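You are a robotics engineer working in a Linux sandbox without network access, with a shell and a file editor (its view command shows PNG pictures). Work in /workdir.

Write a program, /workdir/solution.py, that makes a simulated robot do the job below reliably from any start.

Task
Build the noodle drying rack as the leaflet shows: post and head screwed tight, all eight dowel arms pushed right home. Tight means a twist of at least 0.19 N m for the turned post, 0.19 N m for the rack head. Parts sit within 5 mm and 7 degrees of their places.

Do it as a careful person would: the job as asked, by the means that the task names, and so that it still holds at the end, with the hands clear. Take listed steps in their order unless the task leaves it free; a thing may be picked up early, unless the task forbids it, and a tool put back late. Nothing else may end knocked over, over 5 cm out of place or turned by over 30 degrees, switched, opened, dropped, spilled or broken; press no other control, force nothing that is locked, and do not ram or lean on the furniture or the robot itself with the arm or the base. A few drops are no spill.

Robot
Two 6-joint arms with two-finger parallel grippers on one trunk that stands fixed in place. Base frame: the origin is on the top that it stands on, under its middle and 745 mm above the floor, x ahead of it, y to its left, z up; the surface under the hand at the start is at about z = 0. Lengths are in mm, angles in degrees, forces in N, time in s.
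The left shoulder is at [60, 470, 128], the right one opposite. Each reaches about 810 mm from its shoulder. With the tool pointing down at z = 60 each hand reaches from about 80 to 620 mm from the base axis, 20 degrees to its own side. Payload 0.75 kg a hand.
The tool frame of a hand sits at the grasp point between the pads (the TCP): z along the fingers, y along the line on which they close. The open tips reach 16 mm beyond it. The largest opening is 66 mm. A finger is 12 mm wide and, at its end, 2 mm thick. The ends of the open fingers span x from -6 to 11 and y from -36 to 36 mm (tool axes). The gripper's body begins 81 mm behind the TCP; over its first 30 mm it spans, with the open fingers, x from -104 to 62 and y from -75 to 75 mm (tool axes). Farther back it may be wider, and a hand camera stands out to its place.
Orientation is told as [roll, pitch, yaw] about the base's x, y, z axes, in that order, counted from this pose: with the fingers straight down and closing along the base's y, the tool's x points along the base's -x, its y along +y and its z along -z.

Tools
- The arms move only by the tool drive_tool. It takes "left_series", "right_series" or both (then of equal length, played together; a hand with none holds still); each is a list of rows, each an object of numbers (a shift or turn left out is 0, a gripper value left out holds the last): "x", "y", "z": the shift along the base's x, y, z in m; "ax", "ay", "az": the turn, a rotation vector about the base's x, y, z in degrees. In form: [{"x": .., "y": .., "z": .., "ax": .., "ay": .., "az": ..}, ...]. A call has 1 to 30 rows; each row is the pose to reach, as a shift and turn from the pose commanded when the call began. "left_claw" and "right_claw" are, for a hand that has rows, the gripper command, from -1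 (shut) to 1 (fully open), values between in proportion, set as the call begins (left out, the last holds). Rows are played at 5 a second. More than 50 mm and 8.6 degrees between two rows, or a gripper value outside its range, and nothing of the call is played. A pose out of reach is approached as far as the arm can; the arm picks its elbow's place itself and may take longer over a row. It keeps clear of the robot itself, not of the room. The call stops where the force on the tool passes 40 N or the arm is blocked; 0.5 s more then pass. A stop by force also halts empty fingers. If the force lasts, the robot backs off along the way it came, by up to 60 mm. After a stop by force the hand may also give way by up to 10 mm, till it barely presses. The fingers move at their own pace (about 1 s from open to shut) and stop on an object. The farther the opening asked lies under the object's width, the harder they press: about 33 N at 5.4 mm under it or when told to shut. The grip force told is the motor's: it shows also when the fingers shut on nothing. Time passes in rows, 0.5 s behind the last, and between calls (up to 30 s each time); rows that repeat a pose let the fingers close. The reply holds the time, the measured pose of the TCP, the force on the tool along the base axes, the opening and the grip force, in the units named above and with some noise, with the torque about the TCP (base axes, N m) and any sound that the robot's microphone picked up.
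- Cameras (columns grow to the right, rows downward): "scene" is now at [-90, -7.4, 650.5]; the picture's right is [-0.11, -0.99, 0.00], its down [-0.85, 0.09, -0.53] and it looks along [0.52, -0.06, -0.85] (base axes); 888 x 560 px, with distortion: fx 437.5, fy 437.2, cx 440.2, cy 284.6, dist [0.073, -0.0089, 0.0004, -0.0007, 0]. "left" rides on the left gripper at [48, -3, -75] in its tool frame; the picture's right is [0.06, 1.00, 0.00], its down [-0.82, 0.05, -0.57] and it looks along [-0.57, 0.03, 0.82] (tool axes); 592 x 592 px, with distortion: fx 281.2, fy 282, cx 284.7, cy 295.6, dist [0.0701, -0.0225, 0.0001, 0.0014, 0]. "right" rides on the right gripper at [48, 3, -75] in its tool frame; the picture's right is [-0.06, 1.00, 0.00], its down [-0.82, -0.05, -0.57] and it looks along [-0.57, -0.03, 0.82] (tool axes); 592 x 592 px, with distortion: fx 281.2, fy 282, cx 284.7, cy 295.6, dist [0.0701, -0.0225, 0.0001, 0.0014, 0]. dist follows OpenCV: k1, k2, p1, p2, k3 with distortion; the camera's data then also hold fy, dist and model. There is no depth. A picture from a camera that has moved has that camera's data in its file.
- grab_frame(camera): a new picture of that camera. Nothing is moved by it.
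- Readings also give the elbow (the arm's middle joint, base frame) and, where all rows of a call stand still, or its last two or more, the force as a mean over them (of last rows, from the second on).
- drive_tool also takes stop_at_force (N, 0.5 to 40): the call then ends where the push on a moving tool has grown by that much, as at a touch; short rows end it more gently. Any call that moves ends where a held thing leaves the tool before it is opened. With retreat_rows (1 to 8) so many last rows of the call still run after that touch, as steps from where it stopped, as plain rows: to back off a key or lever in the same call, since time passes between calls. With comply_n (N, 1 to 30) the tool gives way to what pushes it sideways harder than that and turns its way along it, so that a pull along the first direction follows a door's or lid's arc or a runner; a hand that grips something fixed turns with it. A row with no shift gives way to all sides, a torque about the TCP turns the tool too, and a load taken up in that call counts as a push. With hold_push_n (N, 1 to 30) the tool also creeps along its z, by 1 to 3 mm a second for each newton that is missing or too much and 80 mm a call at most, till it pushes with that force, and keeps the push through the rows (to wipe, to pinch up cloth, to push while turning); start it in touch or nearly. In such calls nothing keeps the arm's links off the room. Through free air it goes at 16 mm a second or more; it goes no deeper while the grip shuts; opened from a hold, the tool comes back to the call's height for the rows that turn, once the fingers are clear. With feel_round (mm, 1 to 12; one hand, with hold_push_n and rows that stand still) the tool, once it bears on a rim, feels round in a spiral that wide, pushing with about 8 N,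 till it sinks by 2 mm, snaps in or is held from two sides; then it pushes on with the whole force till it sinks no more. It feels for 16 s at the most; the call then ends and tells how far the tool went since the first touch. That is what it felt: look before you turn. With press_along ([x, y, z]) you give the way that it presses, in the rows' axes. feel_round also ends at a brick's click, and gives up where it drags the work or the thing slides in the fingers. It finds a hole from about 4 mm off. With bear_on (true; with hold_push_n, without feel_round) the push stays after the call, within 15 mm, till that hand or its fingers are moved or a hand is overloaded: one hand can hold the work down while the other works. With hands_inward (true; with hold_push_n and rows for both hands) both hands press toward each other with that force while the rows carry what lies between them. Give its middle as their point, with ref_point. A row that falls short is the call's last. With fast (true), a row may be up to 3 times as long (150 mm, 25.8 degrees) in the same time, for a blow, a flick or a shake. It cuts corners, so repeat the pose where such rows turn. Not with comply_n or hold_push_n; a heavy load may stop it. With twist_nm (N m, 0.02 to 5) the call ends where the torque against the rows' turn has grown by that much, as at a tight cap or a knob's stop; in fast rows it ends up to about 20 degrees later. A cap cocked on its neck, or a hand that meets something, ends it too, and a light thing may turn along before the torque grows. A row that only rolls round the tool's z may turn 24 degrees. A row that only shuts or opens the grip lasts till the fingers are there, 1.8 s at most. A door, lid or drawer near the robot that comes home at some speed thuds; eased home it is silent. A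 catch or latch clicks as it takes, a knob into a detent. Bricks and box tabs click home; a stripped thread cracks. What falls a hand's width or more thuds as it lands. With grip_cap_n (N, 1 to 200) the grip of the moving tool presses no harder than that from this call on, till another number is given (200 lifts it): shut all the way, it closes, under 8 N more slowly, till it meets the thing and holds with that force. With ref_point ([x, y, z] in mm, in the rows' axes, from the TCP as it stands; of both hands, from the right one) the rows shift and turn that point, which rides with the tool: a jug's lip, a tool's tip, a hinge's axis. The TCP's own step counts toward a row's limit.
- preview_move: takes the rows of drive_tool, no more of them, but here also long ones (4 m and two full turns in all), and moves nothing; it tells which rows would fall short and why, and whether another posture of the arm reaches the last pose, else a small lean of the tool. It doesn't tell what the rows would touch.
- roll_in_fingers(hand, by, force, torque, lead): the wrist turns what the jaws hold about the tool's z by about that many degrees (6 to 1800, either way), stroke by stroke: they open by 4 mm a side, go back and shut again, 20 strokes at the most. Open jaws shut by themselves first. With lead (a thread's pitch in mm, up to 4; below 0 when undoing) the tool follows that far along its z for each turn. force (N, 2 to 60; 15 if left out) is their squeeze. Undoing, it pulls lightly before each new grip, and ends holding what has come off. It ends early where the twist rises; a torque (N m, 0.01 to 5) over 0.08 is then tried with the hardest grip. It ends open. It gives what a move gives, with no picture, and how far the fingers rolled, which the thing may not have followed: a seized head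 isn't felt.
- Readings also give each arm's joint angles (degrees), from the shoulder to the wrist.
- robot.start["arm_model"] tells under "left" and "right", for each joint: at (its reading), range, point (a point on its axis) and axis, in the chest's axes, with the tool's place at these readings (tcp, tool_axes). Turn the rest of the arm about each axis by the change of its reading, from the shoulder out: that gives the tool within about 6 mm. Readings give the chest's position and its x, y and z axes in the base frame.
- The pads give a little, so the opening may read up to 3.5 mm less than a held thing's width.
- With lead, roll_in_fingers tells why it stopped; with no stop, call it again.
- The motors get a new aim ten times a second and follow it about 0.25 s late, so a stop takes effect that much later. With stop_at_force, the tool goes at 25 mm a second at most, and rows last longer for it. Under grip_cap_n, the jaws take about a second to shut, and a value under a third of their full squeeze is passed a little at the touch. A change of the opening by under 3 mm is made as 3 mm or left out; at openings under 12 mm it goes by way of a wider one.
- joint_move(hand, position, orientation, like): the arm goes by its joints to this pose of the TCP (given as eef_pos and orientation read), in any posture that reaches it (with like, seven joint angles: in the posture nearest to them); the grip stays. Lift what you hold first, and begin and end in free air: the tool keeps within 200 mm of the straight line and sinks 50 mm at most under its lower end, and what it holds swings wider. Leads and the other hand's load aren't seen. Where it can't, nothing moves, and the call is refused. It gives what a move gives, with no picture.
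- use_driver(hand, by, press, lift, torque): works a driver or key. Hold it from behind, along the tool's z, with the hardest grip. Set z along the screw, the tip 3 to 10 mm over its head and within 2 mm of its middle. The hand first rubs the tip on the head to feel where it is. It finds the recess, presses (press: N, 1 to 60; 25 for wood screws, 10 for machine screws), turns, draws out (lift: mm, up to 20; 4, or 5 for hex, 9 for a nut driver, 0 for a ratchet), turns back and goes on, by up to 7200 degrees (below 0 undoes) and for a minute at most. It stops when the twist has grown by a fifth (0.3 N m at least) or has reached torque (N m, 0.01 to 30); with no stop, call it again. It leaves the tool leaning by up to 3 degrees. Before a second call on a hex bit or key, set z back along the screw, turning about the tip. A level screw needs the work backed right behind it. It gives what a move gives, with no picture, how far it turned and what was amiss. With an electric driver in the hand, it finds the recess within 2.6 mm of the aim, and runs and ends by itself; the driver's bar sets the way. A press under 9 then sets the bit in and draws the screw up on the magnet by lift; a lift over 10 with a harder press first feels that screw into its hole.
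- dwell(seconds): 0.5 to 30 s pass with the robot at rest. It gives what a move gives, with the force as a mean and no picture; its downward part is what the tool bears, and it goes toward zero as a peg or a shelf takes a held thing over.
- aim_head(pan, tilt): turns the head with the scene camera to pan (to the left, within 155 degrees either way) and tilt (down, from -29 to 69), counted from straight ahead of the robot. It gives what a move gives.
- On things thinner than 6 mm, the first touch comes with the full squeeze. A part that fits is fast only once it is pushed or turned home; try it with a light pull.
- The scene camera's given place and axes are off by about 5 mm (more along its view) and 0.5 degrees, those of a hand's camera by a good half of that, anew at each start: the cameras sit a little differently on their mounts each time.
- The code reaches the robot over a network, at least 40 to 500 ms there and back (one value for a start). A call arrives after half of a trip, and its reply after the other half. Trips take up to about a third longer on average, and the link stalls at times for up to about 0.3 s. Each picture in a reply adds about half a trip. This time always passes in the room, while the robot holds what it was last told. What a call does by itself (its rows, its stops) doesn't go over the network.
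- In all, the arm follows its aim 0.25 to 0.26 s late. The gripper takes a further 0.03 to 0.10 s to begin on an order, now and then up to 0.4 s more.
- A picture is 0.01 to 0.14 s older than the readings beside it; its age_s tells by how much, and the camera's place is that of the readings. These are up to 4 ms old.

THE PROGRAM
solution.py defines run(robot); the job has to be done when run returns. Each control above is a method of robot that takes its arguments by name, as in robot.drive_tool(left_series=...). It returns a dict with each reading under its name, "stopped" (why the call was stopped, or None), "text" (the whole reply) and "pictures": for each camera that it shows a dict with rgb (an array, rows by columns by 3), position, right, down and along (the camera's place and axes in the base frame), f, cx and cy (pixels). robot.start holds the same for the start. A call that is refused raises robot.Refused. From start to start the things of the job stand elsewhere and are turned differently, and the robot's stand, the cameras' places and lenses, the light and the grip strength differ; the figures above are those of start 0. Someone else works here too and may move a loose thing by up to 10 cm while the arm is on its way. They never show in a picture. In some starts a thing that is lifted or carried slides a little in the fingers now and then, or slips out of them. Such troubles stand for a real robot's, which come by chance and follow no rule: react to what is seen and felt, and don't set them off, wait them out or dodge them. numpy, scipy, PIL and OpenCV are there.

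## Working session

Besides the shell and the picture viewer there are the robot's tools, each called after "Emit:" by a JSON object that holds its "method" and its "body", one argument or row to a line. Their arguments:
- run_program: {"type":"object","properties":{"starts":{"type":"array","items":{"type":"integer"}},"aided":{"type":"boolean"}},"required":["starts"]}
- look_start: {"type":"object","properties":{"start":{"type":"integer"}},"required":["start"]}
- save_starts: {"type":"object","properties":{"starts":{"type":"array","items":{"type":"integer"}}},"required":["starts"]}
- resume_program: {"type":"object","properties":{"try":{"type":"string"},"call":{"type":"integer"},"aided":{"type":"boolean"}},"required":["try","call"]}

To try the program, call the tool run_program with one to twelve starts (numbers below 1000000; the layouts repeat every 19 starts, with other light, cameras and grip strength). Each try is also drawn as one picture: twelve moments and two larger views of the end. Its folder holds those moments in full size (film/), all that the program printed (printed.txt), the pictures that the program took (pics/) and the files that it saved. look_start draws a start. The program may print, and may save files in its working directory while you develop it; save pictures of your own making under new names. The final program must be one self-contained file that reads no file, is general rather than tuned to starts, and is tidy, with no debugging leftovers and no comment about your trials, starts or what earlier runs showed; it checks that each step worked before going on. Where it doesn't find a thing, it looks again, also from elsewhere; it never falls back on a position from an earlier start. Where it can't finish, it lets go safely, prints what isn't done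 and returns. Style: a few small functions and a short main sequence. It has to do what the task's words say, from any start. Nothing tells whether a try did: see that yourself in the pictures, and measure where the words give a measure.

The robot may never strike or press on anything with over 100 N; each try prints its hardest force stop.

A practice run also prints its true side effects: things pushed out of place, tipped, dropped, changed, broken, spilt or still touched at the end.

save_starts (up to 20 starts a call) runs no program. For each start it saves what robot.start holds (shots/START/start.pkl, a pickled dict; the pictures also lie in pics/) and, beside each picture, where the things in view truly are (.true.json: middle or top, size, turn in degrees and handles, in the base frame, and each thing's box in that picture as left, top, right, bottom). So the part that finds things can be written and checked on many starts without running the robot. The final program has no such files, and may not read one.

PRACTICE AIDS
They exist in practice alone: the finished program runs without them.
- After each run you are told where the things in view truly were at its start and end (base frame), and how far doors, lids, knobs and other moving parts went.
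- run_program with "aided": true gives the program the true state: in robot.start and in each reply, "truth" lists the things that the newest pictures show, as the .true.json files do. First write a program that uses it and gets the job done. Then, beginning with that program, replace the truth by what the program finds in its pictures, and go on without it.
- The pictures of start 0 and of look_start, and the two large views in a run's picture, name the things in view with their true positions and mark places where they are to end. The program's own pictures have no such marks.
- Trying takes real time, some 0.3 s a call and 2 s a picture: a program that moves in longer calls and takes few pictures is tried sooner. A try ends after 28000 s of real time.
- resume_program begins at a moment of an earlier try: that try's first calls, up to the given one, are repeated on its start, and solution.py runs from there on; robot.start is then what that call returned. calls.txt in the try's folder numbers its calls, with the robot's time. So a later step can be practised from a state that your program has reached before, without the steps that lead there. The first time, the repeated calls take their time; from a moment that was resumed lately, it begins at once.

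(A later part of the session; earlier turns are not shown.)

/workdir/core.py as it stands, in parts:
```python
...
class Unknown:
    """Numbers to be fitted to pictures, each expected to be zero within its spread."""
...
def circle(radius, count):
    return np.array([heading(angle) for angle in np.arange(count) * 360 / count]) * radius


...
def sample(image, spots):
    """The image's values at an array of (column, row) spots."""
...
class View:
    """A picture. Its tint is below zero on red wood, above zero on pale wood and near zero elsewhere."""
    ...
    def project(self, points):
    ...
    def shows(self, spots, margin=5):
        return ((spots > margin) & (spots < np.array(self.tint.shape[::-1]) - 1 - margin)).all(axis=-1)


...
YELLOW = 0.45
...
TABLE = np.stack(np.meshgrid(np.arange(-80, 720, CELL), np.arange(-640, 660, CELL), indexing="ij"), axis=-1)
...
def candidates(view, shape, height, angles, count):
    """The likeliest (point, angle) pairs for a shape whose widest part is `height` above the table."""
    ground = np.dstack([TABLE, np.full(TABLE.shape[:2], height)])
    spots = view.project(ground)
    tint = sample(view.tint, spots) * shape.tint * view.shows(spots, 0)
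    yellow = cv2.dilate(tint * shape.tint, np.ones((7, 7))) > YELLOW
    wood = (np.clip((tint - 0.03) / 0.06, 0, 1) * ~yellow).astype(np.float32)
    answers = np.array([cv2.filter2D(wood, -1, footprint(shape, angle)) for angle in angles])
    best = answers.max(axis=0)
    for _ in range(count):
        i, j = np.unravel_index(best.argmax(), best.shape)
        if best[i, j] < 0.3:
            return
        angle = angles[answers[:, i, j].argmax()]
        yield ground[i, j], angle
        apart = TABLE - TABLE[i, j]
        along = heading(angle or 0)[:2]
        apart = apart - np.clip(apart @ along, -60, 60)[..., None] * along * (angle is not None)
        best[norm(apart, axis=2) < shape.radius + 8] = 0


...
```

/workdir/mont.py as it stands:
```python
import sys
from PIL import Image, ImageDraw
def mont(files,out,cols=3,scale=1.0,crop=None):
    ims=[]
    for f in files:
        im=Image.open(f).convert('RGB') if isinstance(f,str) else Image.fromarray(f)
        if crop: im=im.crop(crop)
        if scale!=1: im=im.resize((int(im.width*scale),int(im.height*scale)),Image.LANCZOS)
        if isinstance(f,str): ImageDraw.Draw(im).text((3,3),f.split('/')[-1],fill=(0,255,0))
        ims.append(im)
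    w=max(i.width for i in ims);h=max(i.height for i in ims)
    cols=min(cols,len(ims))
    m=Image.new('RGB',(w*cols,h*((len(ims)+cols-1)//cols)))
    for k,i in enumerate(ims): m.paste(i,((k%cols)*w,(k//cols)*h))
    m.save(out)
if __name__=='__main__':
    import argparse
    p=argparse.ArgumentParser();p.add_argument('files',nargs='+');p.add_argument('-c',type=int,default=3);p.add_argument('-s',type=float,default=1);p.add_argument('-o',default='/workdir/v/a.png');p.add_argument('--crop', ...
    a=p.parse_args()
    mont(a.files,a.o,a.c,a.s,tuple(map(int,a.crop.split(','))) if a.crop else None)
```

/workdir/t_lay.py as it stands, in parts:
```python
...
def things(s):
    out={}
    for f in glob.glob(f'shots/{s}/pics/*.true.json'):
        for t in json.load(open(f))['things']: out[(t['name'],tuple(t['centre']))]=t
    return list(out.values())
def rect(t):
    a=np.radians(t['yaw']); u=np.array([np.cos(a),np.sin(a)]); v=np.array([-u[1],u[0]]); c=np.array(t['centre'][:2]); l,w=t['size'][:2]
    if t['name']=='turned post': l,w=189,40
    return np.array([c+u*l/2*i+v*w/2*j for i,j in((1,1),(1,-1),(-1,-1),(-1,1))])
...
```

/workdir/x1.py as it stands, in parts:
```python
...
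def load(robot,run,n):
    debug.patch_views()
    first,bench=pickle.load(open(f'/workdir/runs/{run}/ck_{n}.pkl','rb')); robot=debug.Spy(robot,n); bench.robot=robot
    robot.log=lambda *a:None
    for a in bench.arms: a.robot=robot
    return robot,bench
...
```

```bash
cd /workdir && cat task.py; cat debug.py; cat mk.sh; cat build.py
```

```text
from arms import *
# ---------------------------------------------------------------- the workplace

SEAT = {FOOT: 0, POST: 26, HEAD: 201.5}
VIEWPOINTS = [(220, 240, 200, -90, 0), (170, 280, 160, -20, -10), (300, 270, 180, -160, 5), (320, 60, 200, 150, 0),
              (230, 20, 170, 70, 5), (200, 150, 200, 40, -15), (140, 120, 150, -30, 20)]


class Rack:
    """The foot and what a picture shows on it: the post, the head, and the dowels by their hole's number."""

    def __init__(self, view, foot, seated):
        self.foot, self.parts, self.spokes = foot, [foot], {}
        post, head = (Mounted(shape, foot, motion(Z * SEAT[shape]), [0.5, 0.5, 0.1, 0.3, 0.3, 5]) if shape in seated
                      else Mounted(shape, foot, motion(Z * (SEAT[shape] + 2)), [0.7, 0.7, 3, 0.3, 0.3, 5])
                      for shape in (POST, HEAD))
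        for part in (post, head):
            fit([view], [foot, part], reaches=(5, 3, 2))
            part.accept([0.5, 0.5, 0.3, 0.3, 0.3, 5])
        dbg(('  rack', foot.at(0), *[support(view, p) for p in (foot, post, head)], post.at(0), head.at(0)))
        if support(view, head) > 0.35:
            self.parts += [post, head]
            self.find_spokes(view)
        elif support(view, post) > 0.45:
            self.parts += [post]

    @property
    def top(self):
        return self.parts[-1]

    def find_spokes(self, view):
        """Finds the head's turn from its dark holes and pale dowels, and then each of these dowels."""
        head = self.top
        rays, hub = circle(1, 360), head.at(16)
        spots = view.project(hub - Z * 6 + rays[:, None] * np.arange(120, 160, 5)[:, None])
        pale = np.clip(sample(view.tint, spots), 0, 0.15).mean(axis=1)
        rim = sample(view.light, view.project(hub + rays[:, None] * 44)).ravel()
        facing = rays @ unit(view.pose[:3, 3] - hub) > 0.3
        dark = np.clip(gaussian_filter1d(rim, 15, mode="wrap") - rim, 0, None) * facing
        first = gaussian_filter1d((4 * pale + dark).reshape(8, 45).sum(axis=0), 2, mode="wrap").argmax()
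        head.rough = head.rough @ motion(turn=Z * (first - bearing(head.pose[:3, 0])))
        for k in range(8):
            if pale[first + 45 * k] > 0.06:
                spoke = Spoke(head, k)
                fit([view], [spoke, *self.parts], reaches=(8, 5, 3, 2))
                if support(view, spoke) > 0.35:
                    self.spokes[k] = spoke
        fit([view], self.features(), reaches=(4, 3, 2))
        dbg(('    yaw', bearing(head.pose[:3, 0]), first, head.at(0), [(k, round(float(support(view, s)), 2)) for k, s in self.spokes.items()]))

    def solids(self):
        return [*self.parts, *self.spokes.values()]

    def features(self):
        """All that there is to see of the rack."""
        empty = [k for k in range(8) if k not in self.spokes]
        return self.solids() + [Holes(self.top, empty)] * (self.top.shape is HEAD)

    def socket(self, k):
        return self.top.pose @ mouth(k)

    def is_home(self, k):
        """Whether hole k and the one opposite have their dowels right home."""
        gaps = [self.spokes[i].offset.value[2] if i in self.spokes else np.inf for i in (k, (k + 4) % 8)]
        return sum(gaps) < 3.7 and max(gaps) < 2.6


def loose(view, shape):
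    """The feet, posts or heads that seem to stand or lie on the table, the clearest first."""
    return find(view, shape, shape is not POST, {FOOT: 12, POST: 23, HEAD: 22}[shape], 6)


def loose_dowels(view, known):
    """The dowels that lie on their rests or on the table, and are not mere likenesses of known parts."""
    def axis(part, count):
        return view.project(np.linspace(part.at(0), part.at(part.shape.length), count))

    dowels = []
    for dowel in find(view, DOWEL, False, 20, 18):
        apart = [np.median(norm(axis(dowel, 9)[:, None] - axis(part, 60), axis=2).min(axis=1))
                 for part in known + dowels]
        if dowel.support > 0.55 and min(apart, default=np.inf) > 6:
            dowels.append(dowel)
    return dowels


def loose_parts(view, known=()):
    """The foot, post, head and dowels on the table, besides the known parts."""
    shapes = [shape for shape in (FOOT, POST, HEAD) if shape not in [part.shape for part in known]]
    parts = [part for shape in shapes for part in loose(view, shape)[:1]]
    return parts + loose_dowels(view, [*known, *parts])


class Bench:
    """The two arms, the scene camera, what they have found on the table and what has been done."""

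    def __init__(self, robot):
        self.robot = robot
        self.arms = left, right = Arm(robot, "left"), Arm(robot, "right")
        left.other, right.other = right, left
        self.mount = Unknown([3, 3, 5, 0.5, 0.5, 0.5])
        self.view, self.rack, self.loose, self.spot = None, None, [], None
        self.tight, self.seated, self.misses = set(), set(), []

    def nearest(self, point):
        return min(self.arms, key=lambda arm: norm(arm.toward(point)))

    def look(self):
        return View(self.robot.grab_frame(camera="scene")["pictures"]["scene"], self.mount)

    def overview(self):
        for arm in self.arms:
            arm.park()
        return self.look()

    def search(self, finder, what):
        """What the finder gives for the first of several views of the hands from above that shows something."""
        for arm in self.arms:
            for x, y, facing in ((330, 330, -30), (250, 330, 100), (330, 200, -90), (200, 200, -170)):
                arm.travel(hand_pose([x, arm.side * y, 350], arm.side * facing, -15))
                found = finder(arm.look())
                if found:
                    break
            arm.park()
            if found:
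                return found
        raise Trouble(f"{what} is nowhere to be seen")

    def survey(self):
        """Finds the rack as it stands and the parts that lie about."""
        self.view = self.overview()
        dbg_dump('survey', self.view, self.mount)
        feet = loose(self.view, FOOT) or self.search(lambda view: loose(view, FOOT), "the foot")
        self.rack = Rack(self.view, feet[0], self.seated)
        self.loose = loose_parts(self.view, self.rack.solids())
        dbg(('  loose', [(p.shape.name[0], *p.middle[:2].round().astype(int).tolist(), round(float(p.support), 2)) for p in self.loose]))
        self.avoid()
        return self.rack

    def avoid(self, but=None):
        """Has the arms keep clear of all parts but one."""
        parts = [part for part in self.rack.solids() + self.loose if part is not but]
        obstacles = cKDTree(np.concatenate([MAST, *[apply(part.pose, part.shape.skin) for part in parts]]))
        for arm in self.arms:
            arm.obstacles = obstacles

    def inspect(self):
        """Adds a look at the rack from either side, which shows how far in each dowel is."""
        views = [self.view]
        for arm in self.arms:
            arm.travel(hand_pose(self.rack.foot.at(400) + Y * arm.side * 130, -arm.side * 90, 25), OPEN)
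            views.append(arm.look())
            arm.park()
        dbg_dump('inspect', views, self.rack)
        fit(views, self.rack.features(), [view.play for view in views[1:]], reaches=(10, 6, 4, 3, 2, 2))
        dbg(('  inspected', [(round(bearing(self.rack.socket(k)[:3, 2])), round(float(s.offset.value[2]), 1)) for k, s in self.rack.spokes.items()]))


def calibrate(bench):
    """Fits the arms' joint offsets and the cameras' mounts to pictures of the parts from several sides."""
    for unknown in [bench.mount] + [u for arm in bench.arms for u in arm.unknowns]:
        unknown.value[:] = 0
    views = [bench.overview()]
    parts = loose_parts(views[0])
    if len(parts) < 4:
        raise Trouble("too few parts are to be seen")
    for arm in bench.arms:
        for x, y, z, facing, lean in VIEWPOINTS:
            arm.travel(hand_pose([x, arm.side * y, z], arm.side * facing, lean))
            views.append(arm.look())
            aim(views[-1], parts)
            fit(views, parts, [u for view in views for u in view.unknowns], reaches=(16, 10, 5))
        arm.park()
    fit(views, parts, [u for view in views for u in view.unknowns], reaches=(6, 4, 3, 2, 2))
    gaps = [np.concatenate([measure(view, part, 3)[2] for part in parts]) for view in views]
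    borne_out = [(np.abs(gap) < 1.2).sum() / max(len(gap), 1) for gap in gaps]
    dbg(('  calibrated', len(parts), (np.array(borne_out) * 100).round(), bench.mount.value, *[np.r_[a.offsets.value, a.base.value[:3]] for a in bench.arms]))
    dbg(('  plays', np.array([norm(v.play.value[:3]) for v in views[1:]]), [p.middle for p in parts[:3]]))
    return np.sort(borne_out)[2] > 0.45


# ---------------------------------------------------------------- picking up

APPROACH = 220
WIDTH = {POST: 30, HEAD: 32, DOWEL: 12}
OPENING = {POST: 54, HEAD: 54, DOWEL: 27}


def grasp_at(height, lean, back=0):
    """The tool's pose in a part's axes: across the axis, leaning toward the part's first end."""
    return backed(from_axes(Z * height, [Z, -Y, X]) @ motion(turn=-Y * lean), back)


def grasps(arm, part):
    """The ways to take a part: a cost, the part's pose turned about its axis or end for end, and the grasp on it."""
    if part.shape is HEAD:
        for cost, facing in enumerate((50, 80, 20, 110, -10, 140)):
            turn = 180 - arm.side * facing - bearing(part.pose[:3, 0])
            yield cost, motion(turn=Z * turn), grasp_at(52.5, 115)
        return
    height, deepest, headroom = (105, 15, 22) if part.shape is POST else (100, 10, 15 if part.middle[2] > 13 else 7)
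    for roll in (0, 15, -15, 30, -30, 42, -42):
        sin, cos = np.abs(heading(roll)[1::-1])
        depth = min(deepest, (headroom - (OPENING[part.shape] / 2 + 1) * sin) / cos)
        for cost, lean in enumerate((20, 30, 10, 45) if depth > 0.28 * WIDTH[part.shape] else ()):
            back = 16 - (depth - 6 * heading(lean)[1]) / heading(lean)[0]
            for flip in (0, 180) if part.shape is DOWEL else (0,):
                turned = motion(turn=Z * roll) @ swing(Z * part.shape.length / 2, X * flip)
                yield cost + abs(roll) / 10, turned, grasp_at(height, lean, back)


def best_grasp(bench, arm, part):
    """The way to take a part that leaves the arm most room and has not failed yet, with its merit."""
    def margins(goal, held):
        yield arm.ease(goal)
        for back in np.linspace(APPROACH, 0, 9):
            pose = arm.within_reach(backed(goal, back))
            yield min(12, arm.ease(pose) + 6) - norm(turn_of(pose @ inv(goal))) / 8
            yield arm.room(arm.posture(pose), OPENING[part.shape], part.shape if back > 50 else None, held) + 4

    bench.avoid(but=part)
    best = (-60, None, None)
    for cost, turned, grasp in sorted(grasps(arm, part), key=lambda way: way[0]):
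        goal = part.pose @ turned @ grasp
        cost += goal[:3, 0] @ arm.toward(part.middle) > 0
        for miss in bench.misses:
            cost += 3 * (norm(miss[:3, 3] - part.middle) < 45) + 6 * (norm((goal - miss)[:3] * [50, 50, 50, 1]) < 25)
        merit = 12 - cost
        for margin in margins(goal, inv(grasp)) if merit > best[0] else ():
            merit = min(merit, margin - cost)
            if merit <= best[0]:
                break
        if merit > best[0]:
            best = (merit, turned, grasp)
    return best


def relocate(arm, part, around=(), earlier=()):
    """Finds a part anew in a picture of the hand's camera."""
    view = arm.look()
    dbg_dump('hover', view, part, around, earlier)
    dbg_before = part.middle
    fit([*earlier, view], [part, *around], reaches=(18, 12, 7, 4, 3, 2))
    dbg(('  hover', arm.name, part.shape.name, support(view, part), *[support(v, part) for v in earlier], part.middle, part.middle - dbg_before, 'pitch', np.degrees(np.arcsin(part.axis[2]))))
    if support(view, part) < 0.35:
        raise Trouble(f"the {part.shape.name} is not where it was")


def close_in(arm, part, grasp, stops, around=()):
    """Brings the open hand along its fingers to a grasp on a part, and looks again at each stop."""
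    for back in stops:
        arm.settle(arm.within_reach(backed(part.pose @ grasp, back)), 4)
        relocate(arm, part, around)
    arm.settle(arm.within_reach(backed(part.pose @ grasp, 24)), 2.5)
    arm.settle(backed(part.pose @ grasp, 6), 1.5)
    arm.press(part.pose @ grasp)
    dbg(('  closed in', (inv(part.pose @ grasp) @ arm.pose)[:3, 3]))


def shut_on(arm, shape, width):
    arm.grip(0)
    if not -4.5 < arm.width - width < 2:
        raise Trouble(f"the {arm.name} hand has not got the {shape.name}")


def take(bench, arm, part):
    """Picks up a loose part, which need not lie flat on the table, and draws it back along the fingers."""
    shape = part.shape
    for spread in ([5, 10, 10, 5, 5, 0.01], None):
        merit, turned, grasp = best_grasp(bench, arm, part)
        if grasp is None:
            raise Trouble(f"the {arm.name} hand cannot get at the {shape.name}")
        goal = part.pose @ turned @ grasp
        dbg(('  grasp', arm.name, shape.name, merit, goal[:3, 3], 'z', goal[:3, 2] * 10, 'x', goal[:3, 0] * 10))
        bench.misses.append(goal)
        arm.enter(backed(goal, APPROACH), OPENING[shape])
        if spread:
            part.accept(spread)
            relocate(arm, part, earlier=part.views)
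            part.accept([1.5, 8, 8, 3, 1, 0.01] if shape is not HEAD else [8, 8, 1, 0.5, 0.5, 0.01])
            bench.misses.pop()
    close_in(arm, part, turned @ grasp, (80, 30))
    shut_on(arm, shape, WIDTH[shape])
    bench.misses.pop()
    bench.loose = [other for other in bench.loose if other is not part]
    arm.load, arm.held, arm.source = shape, inv(grasp), arm.pose
    arm.move(raised(backed(arm.pose, 10), 12), 8)
    arm.leave()


def release(arm, opening):
    """Opens the hand and draws it back along its fingers."""
    arm.let_go(opening)
    arm.move(arm.within_reach(backed(arm.pose, 35)))


def put_back(arm):
    """Returns the load to where it lay."""
    arm.leave()
    arm.enter(backed(arm.source, APPROACH))
    arm.settle(raised(backed(arm.source, 10), 12), 4)
    arm.press(arm.source)
    release(arm, OPENING[arm.load])


# ---------------------------------------------------------------- fitting together

def sight(bench, arms):
    """Finds from new pictures just where the rack stands and how the loads sit in the fingers."""
    scene, rack, loads = bench.look(), bench.rack, []
    fit([scene], rack.features(), reaches=(14, 8, 5, 3))
    for view in [arm.look() for arm in arms]:
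        dbg_dump('sight', scene, view, rack)
        guesses = [Held(view, slide, 0) for slide in (0, -11, 11, -22, 22)] + [Held(view, 0, t) for t in (14, 28, 42)]
        for load in guesses:
            view.play.value[:] = 0
            fit([view], [load], reaches=(20, 12, 7, 4))
            fit([scene, view], [load], reaches=(7, 4, 3, 2))
            load.support = support(view, load) + support(scene, load)
        loads.append(max(guesses, key=lambda load: load.support))
< truncated lines 321-416 >
..._rack(bench, turn=0):
    """Lifts the rack by its top and sets it down on its spot, turned by so much."""
    rack, arm = bench.rack, reach_for_top(bench, turn)
    here, width = rack.foot.at(0) * [1, 1, 0], TOP_GRIP[rack.top.shape][1]
    free = room_at(np.linspace(here, bench.spot), bench.loose).min() > 0
    height = 3 if norm(here - bench.spot) < 25 else 8 if free else 70
    shut_on(arm, rack.top.shape, width)
    start = arm.pose
    end = motion(bench.spot, Z * turn) @ motion(-here) @ start
    arm.way_out = [arm.within_reach(raised(start, 90))]
    for pose in (raised(start, height), raised(end, height)):
        arm.press(pose, Z * WEIGHT[rack.top.shape])
        dbg(('  carry', (arm.pose - pose)[:3, 3], arm.width))
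    arm.press(end)
    dbg(('  carry', (arm.pose - end)[:3, 3], arm.width))
    release(arm, width + 24)
    arm.way_out = [arm.within_reach(raised(end, 90))]


def place_foot(bench):
    """Chooses the spot where the rack is to be built, and brings the foot there. Tells whether it is there."""
    here = bench.spot = bench.survey().foot.at(0) * [1, 1, 0]
    if is_handy(bench, here, 5):
        return True
    spots = np.array([[x, y, 0] for x in range(214, 300, 4) for y in range(-68, 70, 4)], float)
    spots = spots[[is_handy(bench, spot) for spot in spots]]
    bench.spot = spots[np.argmax(room_at(spots, bench.loose) - 0.1 * norm(spots - here, axis=1))]
    dbg(('  spot', bench.spot, room_at(bench.spot[None], bench.loose), room_at(np.linspace(here, bench.spot), bench.loose).min()))
    carry_rack(bench)
    return False


def set_on_stud(bench, shape):
    """Fetches the post or the head, lowers it onto the rack's stud and lets go once it has dropped over it."""
    def stud(yaw):
        return motion(bench.rack.top.at(0) * [1, 1, 0] + Z * (SEAT[shape] + STUD), Z * yaw)

    def suits(yaw):
        pose = before(arm, stud(yaw), 10)
        return arm.ease(pose) - abs(wrap(bearing(pose[:3, 2]) + arm.side * 100)) / 20

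    found = [part for part in bench.loose if part.shape is shape]
    part = (found or bench.search(lambda view: loose(view, shape), "the " + shape.name))[0]
    arm = bench.nearest(part.middle)
    take(bench, arm, part)
    yaw = max(range(0, 360, 10), key=suits)
    arm.enter(before(arm, stud(yaw), 110 if shape is POST else 45))
    dbg(('  yaw', yaw, bearing(arm.pose[:3, 2]), arm.joints))
    depth = plug(bench, arm, lambda: stud(yaw), 28, 14)
    arm.way_out = [arm.within_reach(raised(backed(arm.pose, 105), 20))] * (shape is POST)
    arm.press(before(arm, stud(yaw), -depth))
    release(arm, 60)


def screw_tight(bench):
    """Turns the top part down its stud, stroke by stroke, till it resists with more than enough twist."""
    shape, arm = bench.rack.top.shape, reach_for_top(bench, -270)
    height, width = TOP_GRIP[shape]
    facing, level, seated = bearing(-arm.pose[:3, 0]), SEAT[shape] + height, False

    def upright(z, facing):
        return hand_pose([*arm.pose[:2, 3], z], facing)

    for stroke in range(14):
        shut_on(arm, shape, width)
        z = level + max(0, 5 - stroke)
        arm.press(upright(z, facing), -Z * (10 if seated else 6))
        twists = [0, 0]
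        while seated and len(twists) < 17 and min(twists[-2:]) < TIGHT:
            arm.roll(4, 4)
            twists.append(arm.twist)
        tight = min(twists[-2:]) > 0.8 * TIGHT
        if not tight:
            seated = bool(arm.roll(270 - 4 * (len(twists) - 2), 18, twist_nm=0.12)) or stroke > 8
        dbg(('  stroke', stroke, arm.pose[:3, 3], seated, arm.twist, round(arm.joints[5]), (np.array(twists[2:]) * 100).round()))
        arm.press(upright(z, bearing(-arm.pose[:3, 0])))
        if tight:
            release(arm, width + 24)
            return
        arm.grip(width + 14)
        arm.roll(30 - (facing - bearing(-arm.pose[:3, 0]) + 30) % 360, 23)
        if seated:
            arm.confirm()
    raise Trouble(f"the {shape.name} does not get tight")


def mount(bench, shape, below):
    """Does what comes next to get a part screwed tight onto the one below. Tells whether it is."""
    rack = bench.survey()
    if rack.top.shape not in (shape, below):
        raise Trouble(f"the {below.name} is not the top of the rack")
    if rack.top.shape is shape and shape in bench.tight and rack.top.at(0)[2] < SEAT[shape] + 3:
        bench.seated.add(shape)
    elif rack.top.shape is shape:
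        screw_tight(bench)
        bench.tight.add(shape)
    elif is_handy(bench, rack.foot.at(0), 12):
        set_on_stud(bench, shape)
    else:
        carry_rack(bench)
    return shape in bench.seated


# ---------------------------------------------------------------- dowels

def choose_dowel(bench, arm):
    """The dowel that this arm should take: on its own side, and near the rack while few arms stand out over it."""
    centre = bench.rack.foot.middle
    dowels = sorted(bench.loose, key=lambda dowel: -arm.side * dowel.middle[1])
    own = [dowel for dowel in dowels[:(len(dowels) + 1) // 2] if arm.side * (dowel.middle - centre)[1] > -50]
    merits = []
    for dowel in sorted(dowels, key=lambda dowel: (dowel not in own, norm(dowel.middle - centre))):
        merits.append((best_grasp(bench, arm, dowel)[0], dowel))
        dbg(('    merit', arm.name, dowel.middle, merits[-1][0]))
        if merits[-1][0] > 0:
            break
    return max(merits, key=lambda pair: pair[0])[1]


def insert_dowel(bench, arm, k):
    """Fetches a dowel and slides it into hole k. The hand keeps hold of it."""
    rack = bench.rack
    take(bench, arm, choose_dowel(bench, arm))
    arm.enter(raised(before(arm, rack.socket(k), 110), 40))
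    plug(bench, arm, lambda: rack.socket(k), 45, 11)
    for depth in (16, 21):
        arm.press(before(arm, rack.socket(k), -depth))


def regrip_dowel(bench, arm, k):
    """Takes hold of the dowel that is already in hole k."""
    spoke, grasp = bench.rack.spokes[k], grasp_at(100, 25, 9)
    spoke.accept([0.3, 0.3, 0.3, 1.5, 0.4, 0.01])
    arm.enter(backed(spoke.pose @ grasp, 110), OPENING[DOWEL])
    close_in(arm, spoke, grasp, (60, 30), bench.rack.parts)
    shut_on(arm, DOWEL, WIDTH[DOWEL])
    arm.load, arm.held = DOWEL, inv(grasp)


def push_home(bench, holes):
    """Pushes two opposite dowels at once, so that each hand backs the other, and lets go of them."""
    def push(gaps, force):
        drive({arm: arm.commands(arm.line(before(arm, socket, gaps[arm]), count=2) + arm.bend(-socket[:3, 2] * force))
               for arm, socket in sockets.items()})
        dbg(('    push', force, *[np.array(offset_from(arm, socket)) for arm, socket in sockets.items()]))

    sockets = {arm: bench.rack.socket(k) for arm, k in holes.items()}
    for depth, force in ((HOLE_DEPTH, 0), (HOLE_DEPTH + 3, 4), (HOLE_DEPTH + 3, 8)):
        push(dict.fromkeys(sockets, -depth), force)
    push({arm: offset_from(arm, socket)[1] for arm, socket in sockets.items()}, 0)
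    for arm in sockets:
        release(arm, OPENING[DOWEL])


def add_dowels(bench):
    """Turns the next pair of holes toward the hands, or fills it. Tells whether all dowels are home."""
    rack = bench.survey()
    if rack.top.shape is not HEAD:
        raise Trouble("the head is not to be seen on the post")
    if rack.spokes:
        bench.inspect()
    turns = [wrap(90 - bearing(rack.socket(k)[:3, 2]), 180) for k in range(4) if not rack.is_home(k)]
    if not turns:
        return True
    turn = min(turns, key=abs)
    if abs(turn) > 8 or not is_handy(bench, rack.foot.at(0), 10):
        carry_rack(bench, turn)
        return False
    holes = {arm: max(range(8), key=lambda k: arm.side * rack.socket(k)[1, 2]) for arm in bench.arms}
    empty = [arm for arm, k in holes.items() if k not in rack.spokes]
    if len(bench.loose) < len(empty):
        bench.loose += bench.search(lambda view: loose_dowels(view, rack.solids() + bench.loose), "a dowel")
    for arm in empty:
        insert_dowel(bench, arm, holes[arm])
    for arm in holes:
        if arm not in empty:
            regrip_dowel(bench, arm, holes[arm])
    push_home(bench, holes)
    return False


# ---------------------------------------------------------------- the job

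def clear_hands(bench):
    """After trouble: what a hand carries goes back onto the table, and both hands go aside."""
    for arm in bench.arms:
        for _ in range(3):
            try:
                if arm.load and arm.source is not None:
                    put_back(arm)
                elif not arm.parked:
                    release(arm, min(max(arm.width, 12) + 16, OPEN))
                arm.park()
                break
            except (Trouble, bench.robot.Refused) as trouble:
                print("Trouble:", trouble)


def persist(bench, step, rounds):
    """Repeats a step, which looks at the state of things and does what is missing, till it reports success."""
    for _ in range(rounds):
        dbg_checkpoint(bench)
        try:
            if step(bench):
                return True
        except (Trouble, bench.robot.Refused) as trouble:
            print("Trouble:", trouble)
            clear_hands(bench)
    return False


STEPS = [("getting its bearings", calibrate, 3),
         ("moving the foot within reach", place_foot, 6),
         ("screwing on the post", lambda bench: mount(bench, POST, FOOT), 12),
         ("screwing on the head", lambda bench: mount(bench, HEAD, POST), 12),
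         ("pushing in the dowels", add_dowels, 30)]


def run(robot):
    bench = Bench(robot)
    for i, (name, step, rounds) in enumerate(STEPS):
        if not persist(bench, step, rounds):
            clear_hands(bench)
            print("Not done:", ", ".join(name for name, _, _ in STEPS[i:]))
            return
    print("The rack is built.")
import numpy as np, pickle, time
np.set_printoptions(suppress=True,precision=1,linewidth=250)
S=dict(n=0,step=0)
def dbg(*a):
    if len(a)==1:
        if not a[0]: return
        a=a[0] if isinstance(a[0],tuple) else a
    f=lambda x: round(float(x),2) if isinstance(x,(float,np.floating)) else [f(y) for y in x] if isinstance(x,list) else x
    print(f"[{S['n']}]",*[f(x) for x in a])
def dbg_checkpoint(bench):
    if 'spy' not in S: return
    pickle.dump((S['step'],bench),open(f"ck_{S['n']}.pkl",'wb')); print(f"== step {S['step']} call {S['n']} t {S.get('t')} cpu {time.process_time():.0f}")
class Spy:
    """counts calls, logs stops and changes of the truth"""
    def __init__(s,robot,n=0):
        s.r=robot; S['n']=n; S['spy']=1; s.start=robot.start; s.Refused=robot.Refused; s.seen={}; s.fresh=False; s.log(robot.start,True)
    def log(s,r,quiet=False):
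        T=r.get('truth') or []
        hd=[t for t in T if t['name']=='rack head' and t['centre'][2]>150]
        for t in T:
            key=(t['name'],*t['centre'],t['yaw'],t['tilt'])
            old=s.seen.setdefault(t['name'],[])
            if any(max(abs(a-b) for a,b in zip(key[1:],o[1:]))<1.1 for o in old): continue
            if t['name'] in('dowel arm','dowel rest'): old.append(key)
            else: old[:]=[key]
            extra=''
            if t['name']=='dowel arm' and hd and t['centre'][2]>150:
                d=np.array(t['centre'])-hd[0]['centre']; extra='r %.1f az %.0f'%(np.hypot(*d[:2]),np.degrees(np.arctan2(d[1],d[0])))
            if not quiet: print(f"[{S['n']}]      T",t['name'],[int(x) for x in t['centre']],'yaw',int(t['yaw']),'tilt',t['tilt'],[int(x) for x in t['foot_top_z']],extra)
    def __getattr__(s,k):
        if k.startswith('__'): raise AttributeError(k)
        f=getattr(s.r,k)
        def g(**a):
            S['n']+=1; r=f(**a); S['t']=r.get('time_s',S.get('t'))
            if k=='grab_frame': s.fresh=True; S['pic']=S.get('pic',0)+1; return r
            if s.fresh: s.log(r); s.fresh=False
            if r['stopped']: print(f"[{S['n']}]   !",r['stopped'][:150])
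            for l in r['text'].split('\n'):
                if l and not l.startswith(('left','right','time_s','chest','head pan','stopped','truth','stops so far')): print(f"[{S['n']}]   ~",l[:160])
            return r
        return g
    def __reduce__(s): return (int,())
def devrun(robot,task,resume=None,upto=9):
    patch_views()
    if resume:
        first,bench=pickle.load(open(f'/workdir/runs/{resume[0]}/ck_{resume[1]}.pkl','rb')); robot=Spy(robot,resume[1]); bench.robot=robot
        for a in bench.arms: a.robot=robot
        if not hasattr(bench,'spot'): bench.spot,bench.tight=np.array([268.,58,0]),set()
    else: first=0; bench=task.Bench(Spy(robot))
    for i,(name,step,rounds) in enumerate(task.STEPS):
        if i<first or i>upto: continue
        S['step']=i
        if not task.persist(bench,step,rounds):
            task.clear_hands(bench); print('Not done',name); return
    print('BUILT')
def dbg_dump(name,*objects):
    if 'spy' in S: pickle.dump(objects,open(f"d_{S['n']}_{name}.pkl",'wb'))
def patch_views():
    import core,glob
    from dev import loadpic
    init=core.View.__init__
    def __init__(s,picture,*a):
        init(s,picture,*a); s.index=S.get('pic',0)
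    def __getstate__(s): return {k:v for k,v in s.__dict__.items() if k not in('rgb','tint','light')}
    def __setstate__(s,d):
        s.__dict__.update(d)
        if 'run' in S:
            f=[f for f in sorted(glob.glob(S['run']+'/pics/*.png'),key=lambda f:int(f.split('/')[-1].split('_')[0])) if '/000_' not in f][s.index-1]
            t=core.View.__new__(core.View); init(t,loadpic(f),None); s.rgb,s.tint,s.light,s.file=t.rgb,t.tint,t.light,f
    core.View.__init__,core.View.__getstate__,core.View.__setstate__=__init__,__getstate__,__setstate__
def undump(run,pattern):
    import glob
    S['run']=glob.glob(f'/workdir/runs/{run}*')[0]
    fs=sorted(glob.glob(S['run']+f'/d_{pattern}.pkl'),key=lambda f:int(f.split('/d_')[-1].split('_')[0]))
    for f in fs: yield (f.split('/')[-1],*pickle.load(open(f,'rb')))
#!/bin/bash
# mk.sh [run call]
if [ -n "$1" ]; then R=",resume=('$1',$2)"; fi
cat > /workdir/solution.py <<F
import sys; sys.path.insert(0,'/workdir')
import task, debug
def run(robot):
    debug.devrun(robot,task$R)
    print(chr(10)*3000 if 0 else '')
F
"""build.py: makes the single-file program final.py from core, arms and task."""
import ast, re, sys
def strip(src):
    tree=ast.parse(src); lines=src.split('\n'); drop=set()
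    for n in ast.walk(tree):
        if isinstance(n,ast.ImportFrom) and n.module in('core','arms','debug'): drop|=set(range(n.lineno,n.end_lineno+1))
        elif isinstance(n,(ast.Expr,ast.Assign)) and lines[n.lineno-1].strip().startswith('dbg'): drop|=set(range(n.lineno,n.end_lineno+1))
    return '\n'.join(l for i,l in enumerate(lines,1) if i not in drop).strip('\n')
out='\n\n\n'.join(strip(open(f).read()) for f in('core.py','arms.py','task.py'))+'\n'
assert 'dbg' not in out
ast.parse(out)
open(sys.argv[1] if len(sys.argv)>1 else 'final.py','w').write(out)
print(len(out.split('\n')),'lines; long:',[i for i,l in enumerate(out.split('\n'),1) if len(l)>120])
```

```bash
cd /workdir && sed -n 305,425p task.py; cat t9.py; cat t_c.py; ls
```

```text
# ---------------------------------------------------------------- fitting together

def sight(bench, arms):
    """Finds from new pictures just where the rack stands and how the loads sit in the fingers."""
    scene, rack, loads = bench.look(), bench.rack, []
    fit([scene], rack.features(), reaches=(14, 8, 5, 3))
    for view in [arm.look() for arm in arms]:
        dbg_dump('sight', scene, view, rack)
        guesses = [Held(view, slide, 0) for slide in (0, -11, 11, -22, 22)] + [Held(view, 0, t) for t in (14, 28, 42)]
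        for load in guesses:
            view.play.value[:] = 0
            fit([view], [load], reaches=(20, 12, 7, 4))
            fit([scene, view], [load], reaches=(7, 4, 3, 2))
            load.support = support(view, load) + support(scene, load)
        loads.append(max(guesses, key=lambda load: load.support))
        dbg(('    guesses', (np.array([g.support for g in guesses]) * 100).round()))
    fit([scene] + [load.view for load in loads], rack.features() + loads, reaches=(8, 5, 3, 2, 2))
    for load in loads:
        arm = load.view.arm
        dbg(('  sight', arm.name, (inv(arm.held) @ inv(arm.pose) @ load.pose)[:3, 3], turn_of(inv(arm.pose) @ load.pose @ inv(arm.held)), load.view.play.value, support(load.view, load), support(scene, load),
             'rack', support(load.view, rack.top), support(scene, rack.top), rack.top.at(0), 'origin', load.at(0)))
        if support(load.view, load) < 0.33 or support(scene, load) < 0.2:
            raise Trouble(f"the {load.shape.name} does not sit in the {arm.name} hand as it should")
        arm.held = inv(arm.pose) @ load.pose
    if max(support(scene, part) for part in rack.parts) < 0.35:
        raise Trouble("the rack is not where it was")


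def before(arm, socket, gap):
    """The tool's pose at which the load's end is so far in front of a socket."""
    return socket @ motion(Z * gap) @ inv(arm.held)


def offset_from(arm, socket):
    """How far the load's end is beside a socket's axis, and how far in front of it."""
    x, y, z = (inv(socket) @ arm.pose @ arm.held)[:3, 3]
    return np.hypot(x, y), z


def line_up(bench, arm, socket, gap):
    """Holds the load still in front of a socket (a function, for the rack may turn out to stand elsewhere)."""
    for _ in range(4):
        goal = before(arm, socket(), gap)
        if arm.ease(goal) < -5:
            raise Trouble(f"the {arm.load.name} has turned too far in the {arm.name} hand")
        arm.settle(goal, 3, arm.held[:3, 3])
        sight(bench, [arm])
        if offset_from(arm, socket())[0] < 8:
            return


def plug(bench, arm, socket, gap, depth):
    """Guides the load's end into a socket in short steps, and looks whether it went in. Gives how deep it is."""
    for aside in ((0, 0), (0, 0), (2, 0), (-2, 0), (0, 2), (0, -2)):
        line_up(bench, arm, socket, gap)
        target = socket() @ motion([*aside, 0])
        for step in np.linspace(gap, 3.5, 7)[1:]:
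            arm.move(before(arm, target, step), 5)
        for _ in range(3):
            if offset_from(arm, target)[0] > 1.2:
                arm.move(before(arm, target, 3.5), 1)
        dbg(('  guided', *offset_from(arm, target)))
        for step in np.linspace(3.5, -depth, 4)[1:]:
            arm.press(before(arm, target, step))
        dbg(('  pressed', *offset_from(arm, target)))
        sight(bench, [arm])
        beside, ahead = offset_from(arm, socket())
        dbg(('  plugged', beside, ahead))
        if beside < 4.5 and ahead < -5:
            arm.source = None
            return -ahead
    raise Trouble(f"the {arm.load.name} does not go into its place")


# ---------------------------------------------------------------- foot, post and head

STUD = 13.5
TOP_GRIP = {FOOT: (42, 8), POST: (176, 38), HEAD: (51, 32)}
WEIGHT = {FOOT: 3, POST: 3.5, HEAD: 4}
TIGHT = 0.4


def room_at(points, parts):
    """How far the foot's rim would be from the other parts and from the dowels' rests."""
    room = np.full(len(points), 40.0)
    for part in parts:
        axis = np.linspace(part.at(0), part.at(part.shape.length), 12)[:, :2]
        margin = 22 if part.shape is DOWEL else part.shape.radius
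        room = np.minimum(room, norm(points[:, None, :2] - axis, axis=2).min(axis=1) - margin - FOOT.radius)
    return room


def is_handy(bench, point, slack=0):
    """Whether a rack there has its arms clear of the mast, and its head within reach from above."""
    reach = norm(bench.nearest(point).toward(point))
    return point[0] > 212 - slack and abs(point[1]) < 70 + slack and reach < 478 + slack


def reach_for_top(bench, turn):
    """Brings the nearer hand round the rack's top from above, ready to turn it by so much. Gives that arm."""
    rack, part = bench.rack, bench.rack.top
    arm = bench.nearest(part.at(0))
    height, width = TOP_GRIP[part.shape]
    goal = arm.within_reach(hand_pose(part.at(height), bearing(arm.toward(part.at(0))) - turn / 2))
    arm.enter(raised(goal, 190 if part is rack.foot else 80), width + 24)
    close_in(arm, part, inv(part.pose) @ goal, (80, 30) if part is rack.foot else (45,),
             [other for other in rack.solids() if other is not part])
    return arm


def carry_rack(bench, turn=0):
    """Lifts the rack by its top and sets it down on its spot, turned by so much."""
    rack, arm = bench.rack, reach_for_top(bench, turn)
    here, width = rack.foot.at(0) * [1, 1, 0], TOP_GRIP[rack.top.shape][1]
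    free = room_at(np.linspace(here, bench.spot), bench.loose).min() > 0
    height = 3 if norm(here - bench.spot) < 25 else 8 if free else 70
    shut_on(arm, rack.top.shape, width)
    start = arm.pose
    end = motion(bench.spot, Z * turn) @ motion(-here) @ start
    arm.way_out = [arm.within_reach(raised(start, 90))]
from t_c import *
import core,sys,debug; debug.patch_views()
def views():
    for r,n,s in(('035_start7',54,7),('035_start7',75,7),('035_start7',201,7),('035_start9',54,9),('035_start12',54,12)):
        yield r,s,next(debug.undump(r,f'{n}_survey'))[1]
    for s in range(39):
        st=pickle.load(open(f'shots/{s}/start.pkl','rb')); yield s,s,View(st['pictures']['scene'],Unknown([1]*6))
N={'foot':'noodle rack foot','post':'turned post','head':'rack head','dowel':'dowel arm'}
for tag,s,v in views():
    T=things(s); P=loose_parts(v); out=[]; used=set()
    for p in P:
        ts=[t for t in T if t['name']==N[p.shape.name]]; d=[norm(p.middle[:2]-t['centre'][:2]) for t in ts]
        if not d or min(d)>22: out.append(f'FALSE {p.shape.name} {p.middle[:2].round()} {p.support:.2f}')
        else: used.add(id(ts[int(np.argmin(d))]))
    out+=[f"miss {t['name']} {t['centre'][:2]}" for t in T if t['name'] in N.values() and id(t) not in used]
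    print(tag,[round(float(p.support),2) for p in P if p.shape.name!='dowel'],round(min([p.support for p in P if p.shape.name=='dowel']),2),out)
import os,sys; os.environ['OMP_NUM_THREADS']='1'
from task import *
from t_lay import things
from dev import loadpic
import pickle,glob
from PIL import Image, ImageDraw
from mont import mont
def draw(v,parts,box=None,S=1):
    box=box or (0,0,*v.tint.shape[::-1])
    im=Image.fromarray(v.rgb.astype(np.uint8)).crop(box).resize((int((box[2]-box[0])*S),int((box[3]-box[1])*S)),Image.BICUBIC); d=ImageDraw.Draw(im)
    for p in parts:
        pts,n,g=measure(v,p,4); sp=v.project(pts)
        for s,nn,gg in zip(sp,n,g):
            q=(s+.5-box[:2])*S; d.ellipse([q[0]-1,q[1]-1,q[0]+.5,q[1]+.5],fill=(0,255,0) if abs(gg)<1.2 else (255,0,255) if gg==gg else (0,0,255))
    return np.array(im)
if __name__=='__main__':
    class Rb: start=pickle.load(open(f'/workdir/shots/0/start.pkl','rb'))
    b=Bench(Rb); fs=sorted(glob.glob('runs/025_start0/pics/*.png'))[3:14]
    views=[View(loadpic(fs[0]),b.mount)]; parts=loose_parts(views[0]); print([(p.shape.name,p.middle.round().tolist(),round(p.support,2)) for p in parts])
    for f in fs[1:]:
        arm=b.arms['right' in f]; pic=loadpic(f); arm.joints=arm.posture(camera_pose(pic)@inv(arm.camera)); views.append(View(pic,arm.mount,arm)); aim(views[-1],parts)
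        fit(views,parts,[u for view in views for u in view.unknowns],reaches=(16,10,5)); print(arm.offsets.value,views[-1].play.value,views[-1].joints)
    fit(views,parts,[u for view in views for u in view.unknowns],reaches=(6,4,3,2,2))
    print([a.offsets.value for a in b.arms],[a.mount.value for a in b.arms],b.mount.value,[p.middle for p in parts])
    mont([draw(v,parts) for v in views[1:7]],'v/a.png',3)
__pycache__
arms.py
arms_old.py
ba.py
build.py
core.py
debug.py
dev.py
errm.py
exp.py
exp_old.py
final.py
geo.py
kin.py
mk.sh
mont.py
old
pfr.py
pics
plot.py
runs
sfm.py
shots
solution.py
start0
t1.py
t10.py
t2.py
t3.py
t4.py
t5.py
t6.py
t7.py
t8.py
t9.py
t_c.py
t_c2.py
t_c3.py
t_c4.py
t_c5.py
t_c6.py
t_cal.py
t_dow.py
t_f.py
t_find.py
t_head.py
t_k.py
t_lay.py
t_leaf.py
t_plan.py
t_plan2.py
t_prof.py
task.py
v
vis.py
x1.py
x2.py
x3.py
```

```bash
cd /workdir && cat t_lay.py | head -30; python - <<'E'
from t_lay import things
for s in range(19):
    T=things(s)
    print(s,[(t['name'],[int(x) for x in t['centre']],t.get('size')) for t in T if t['name'] not in('dowel arm','dowel rest','turned post','rack head','noodle rack foot')])
E
```

```text
import json,glob,numpy as np,cv2,pickle
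from mont import mont
ims=[]
def things(s):
    out={}
    for f in glob.glob(f'shots/{s}/pics/*.true.json'):
        for t in json.load(open(f))['things']: out[(t['name'],tuple(t['centre']))]=t
    return list(out.values())
def rect(t):
    a=np.radians(t['yaw']); u=np.array([np.cos(a),np.sin(a)]); v=np.array([-u[1],u[0]]); c=np.array(t['centre'][:2]); l,w=t['size'][:2]
    if t['name']=='turned post': l,w=189,40
    return np.array([c+u*l/2*i+v*w/2*j for i,j in((1,1),(1,-1),(-1,-1),(-1,1))])
if __name__=='__main__':
  for s in range(19):
    im=np.full((260,400,3),255,np.uint8); P=lambda p:(int(200-p[1]*.3),int(235-p[0]*.3))
    T=things(s); rests=[rect(t) for t in T if t['name']=='dowel rest' or t['name']=='dowel arm']
    for t in T:
        if t['name'] in('noodle rack foot','rack head'): cv2.circle(im,P(t['centre']),int(t['size'][0]*.15),(180,0,0),1)
        else: cv2.polylines(im,[np.array([P(p) for p in rect(t)])],True,(0,0,0),1)
    best=None
    for x in range(200,330,5):
        for y in range(-150,150,3):
            cl=min(-cv2.pointPolygonTest(r.astype(np.float32),(x,y),True) for r in rests)-95
            if cl<8: continue
            c=max(np.hypot(x-60,y-470)-514,np.hypot(x-60,y+470)-485)
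            if best is None or c<best[0]: best=(round(c),x,y,round(cl))
    cv2.circle(im,P(best[1:3]),28,(0,160,0),1)
    for y in(470,-470): cv2.circle(im,P((60,y)),5,(0,0,255),-1)
    cv2.putText(im,str(s)+' '+str(best),(3,255),0,.45,(0,0,0)); ims.append(im)
    st=pickle.load(open(f'shots/{s}/start.pkl','rb')); print(s,best,st['left_orientation'],st['right_orientation'],st['arm_model']['left']['point'][0],st['arm_model']['right']['point'][0],st['chest position'])
0 [('rack leaflet', [524, -404, 133], [420.0, 193.0, 265.0])]
1 [('rack leaflet', [587, -374, 133], [420.0, 193.0, 265.0])]
2 [('rack leaflet', [586, -410, 133], [420.0, 193.0, 265.0])]
3 [('rack leaflet', [490, -400, 133], [420.0, 193.0, 265.0])]
4 [('rack leaflet', [596, -436, 133], [420.0, 193.0, 265.0])]
5 [('fine semolina bag', [515, 520, 85], [100.0, 60.0, 170.0]), ('rack leaflet', [491, -391, 133], [420.0, 193.0, 265.0])]
6 [('rack leaflet', [536, -397, 133], [420.0, 193.0, 265.0])]
7 [('rack leaflet', [597, -395, 133], [420.0, 193.0, 265.0])]
8 [('rack leaflet', [639, -366, 133], [420.0, 193.0, 265.0])]
9 [('fine semolina bag', [615, 420, 85], [100.0, 60.0, 170.0]), ('rack leaflet', [591, -514, 133], [420.0, 193.0, 265.0])]
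10 [('rack leaflet', [481, -423, 133], [420.0, 193.0, 265.0])]
11 [('rack leaflet', [587, -414, 133], [420.0, 193.0, 265.0])]
12 [('rack leaflet', [481, -376, 133], [420.0, 193.0, 265.0])]
13 []
14 [('rack leaflet', [486, -410, 133], [420.0, 193.0, 265.0])]
15 [('rack leaflet', [644, -349, 133], [420.0, 193.0, 265.0])]
16 [('rack leaflet', [636, -265, 133], [420.0, 193.0, 265.0])]
17 [('rack leaflet', [486, -385, 133], [420.0, 193.0, 265.0])]
18 [('rack leaflet', [588, -407, 133], [420.0, 193.0, 265.0])]
```

```bash
cd /workdir && sed -i 's|(tint - 0.03) / 0.06|(tint - 0.04) / 0.08|' core.py && cat > t11.py <<'E'
from t_c import *
from t_lay import rect
ims=[]
for s in (5,9,24,28):
    st=pickle.load(open(f'shots/{s}/start.pkl','rb')); v=View(st['pictures']['scene'],Unknown([1]*6))
    ims.append(v.rgb.astype(np.uint8)[:300,:444])
    grid=TABLE[::4,::4].reshape(-1,2)
    lines=np.concatenate([np.broadcast_to(grid[:,None],(len(grid),10,2)),np.broadcast_to(np.linspace(10,160,10)[None,:,None],(len(grid),10,1))],axis=2)
    sp=v.project(lines); y=((sample(v.tint,sp)>YELLOW)*v.shows(sp)).mean(axis=1)
    im=np.full((300,444,3),255,np.uint8); P=lambda p:(int(444-(p[1]-200)*.9),int(300-(p[0]-400)*.9))
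    for g,a in zip(grid,y):
        if a>0.3: cv2.circle(im,P(g),2,(255,0,0) if a>.75 else (0,0,255) if a>.55 else (180,180,180),-1)
    for t in things(s):
        if 'bag' in t['name']: cv2.polylines(im,[np.array([P(p) for p in rect(t)])],True,(0,0,0),1)
    ims.append(im)
mont(ims,'v/a.png',4)
E
python t11.py
```

```text
(no output)
```

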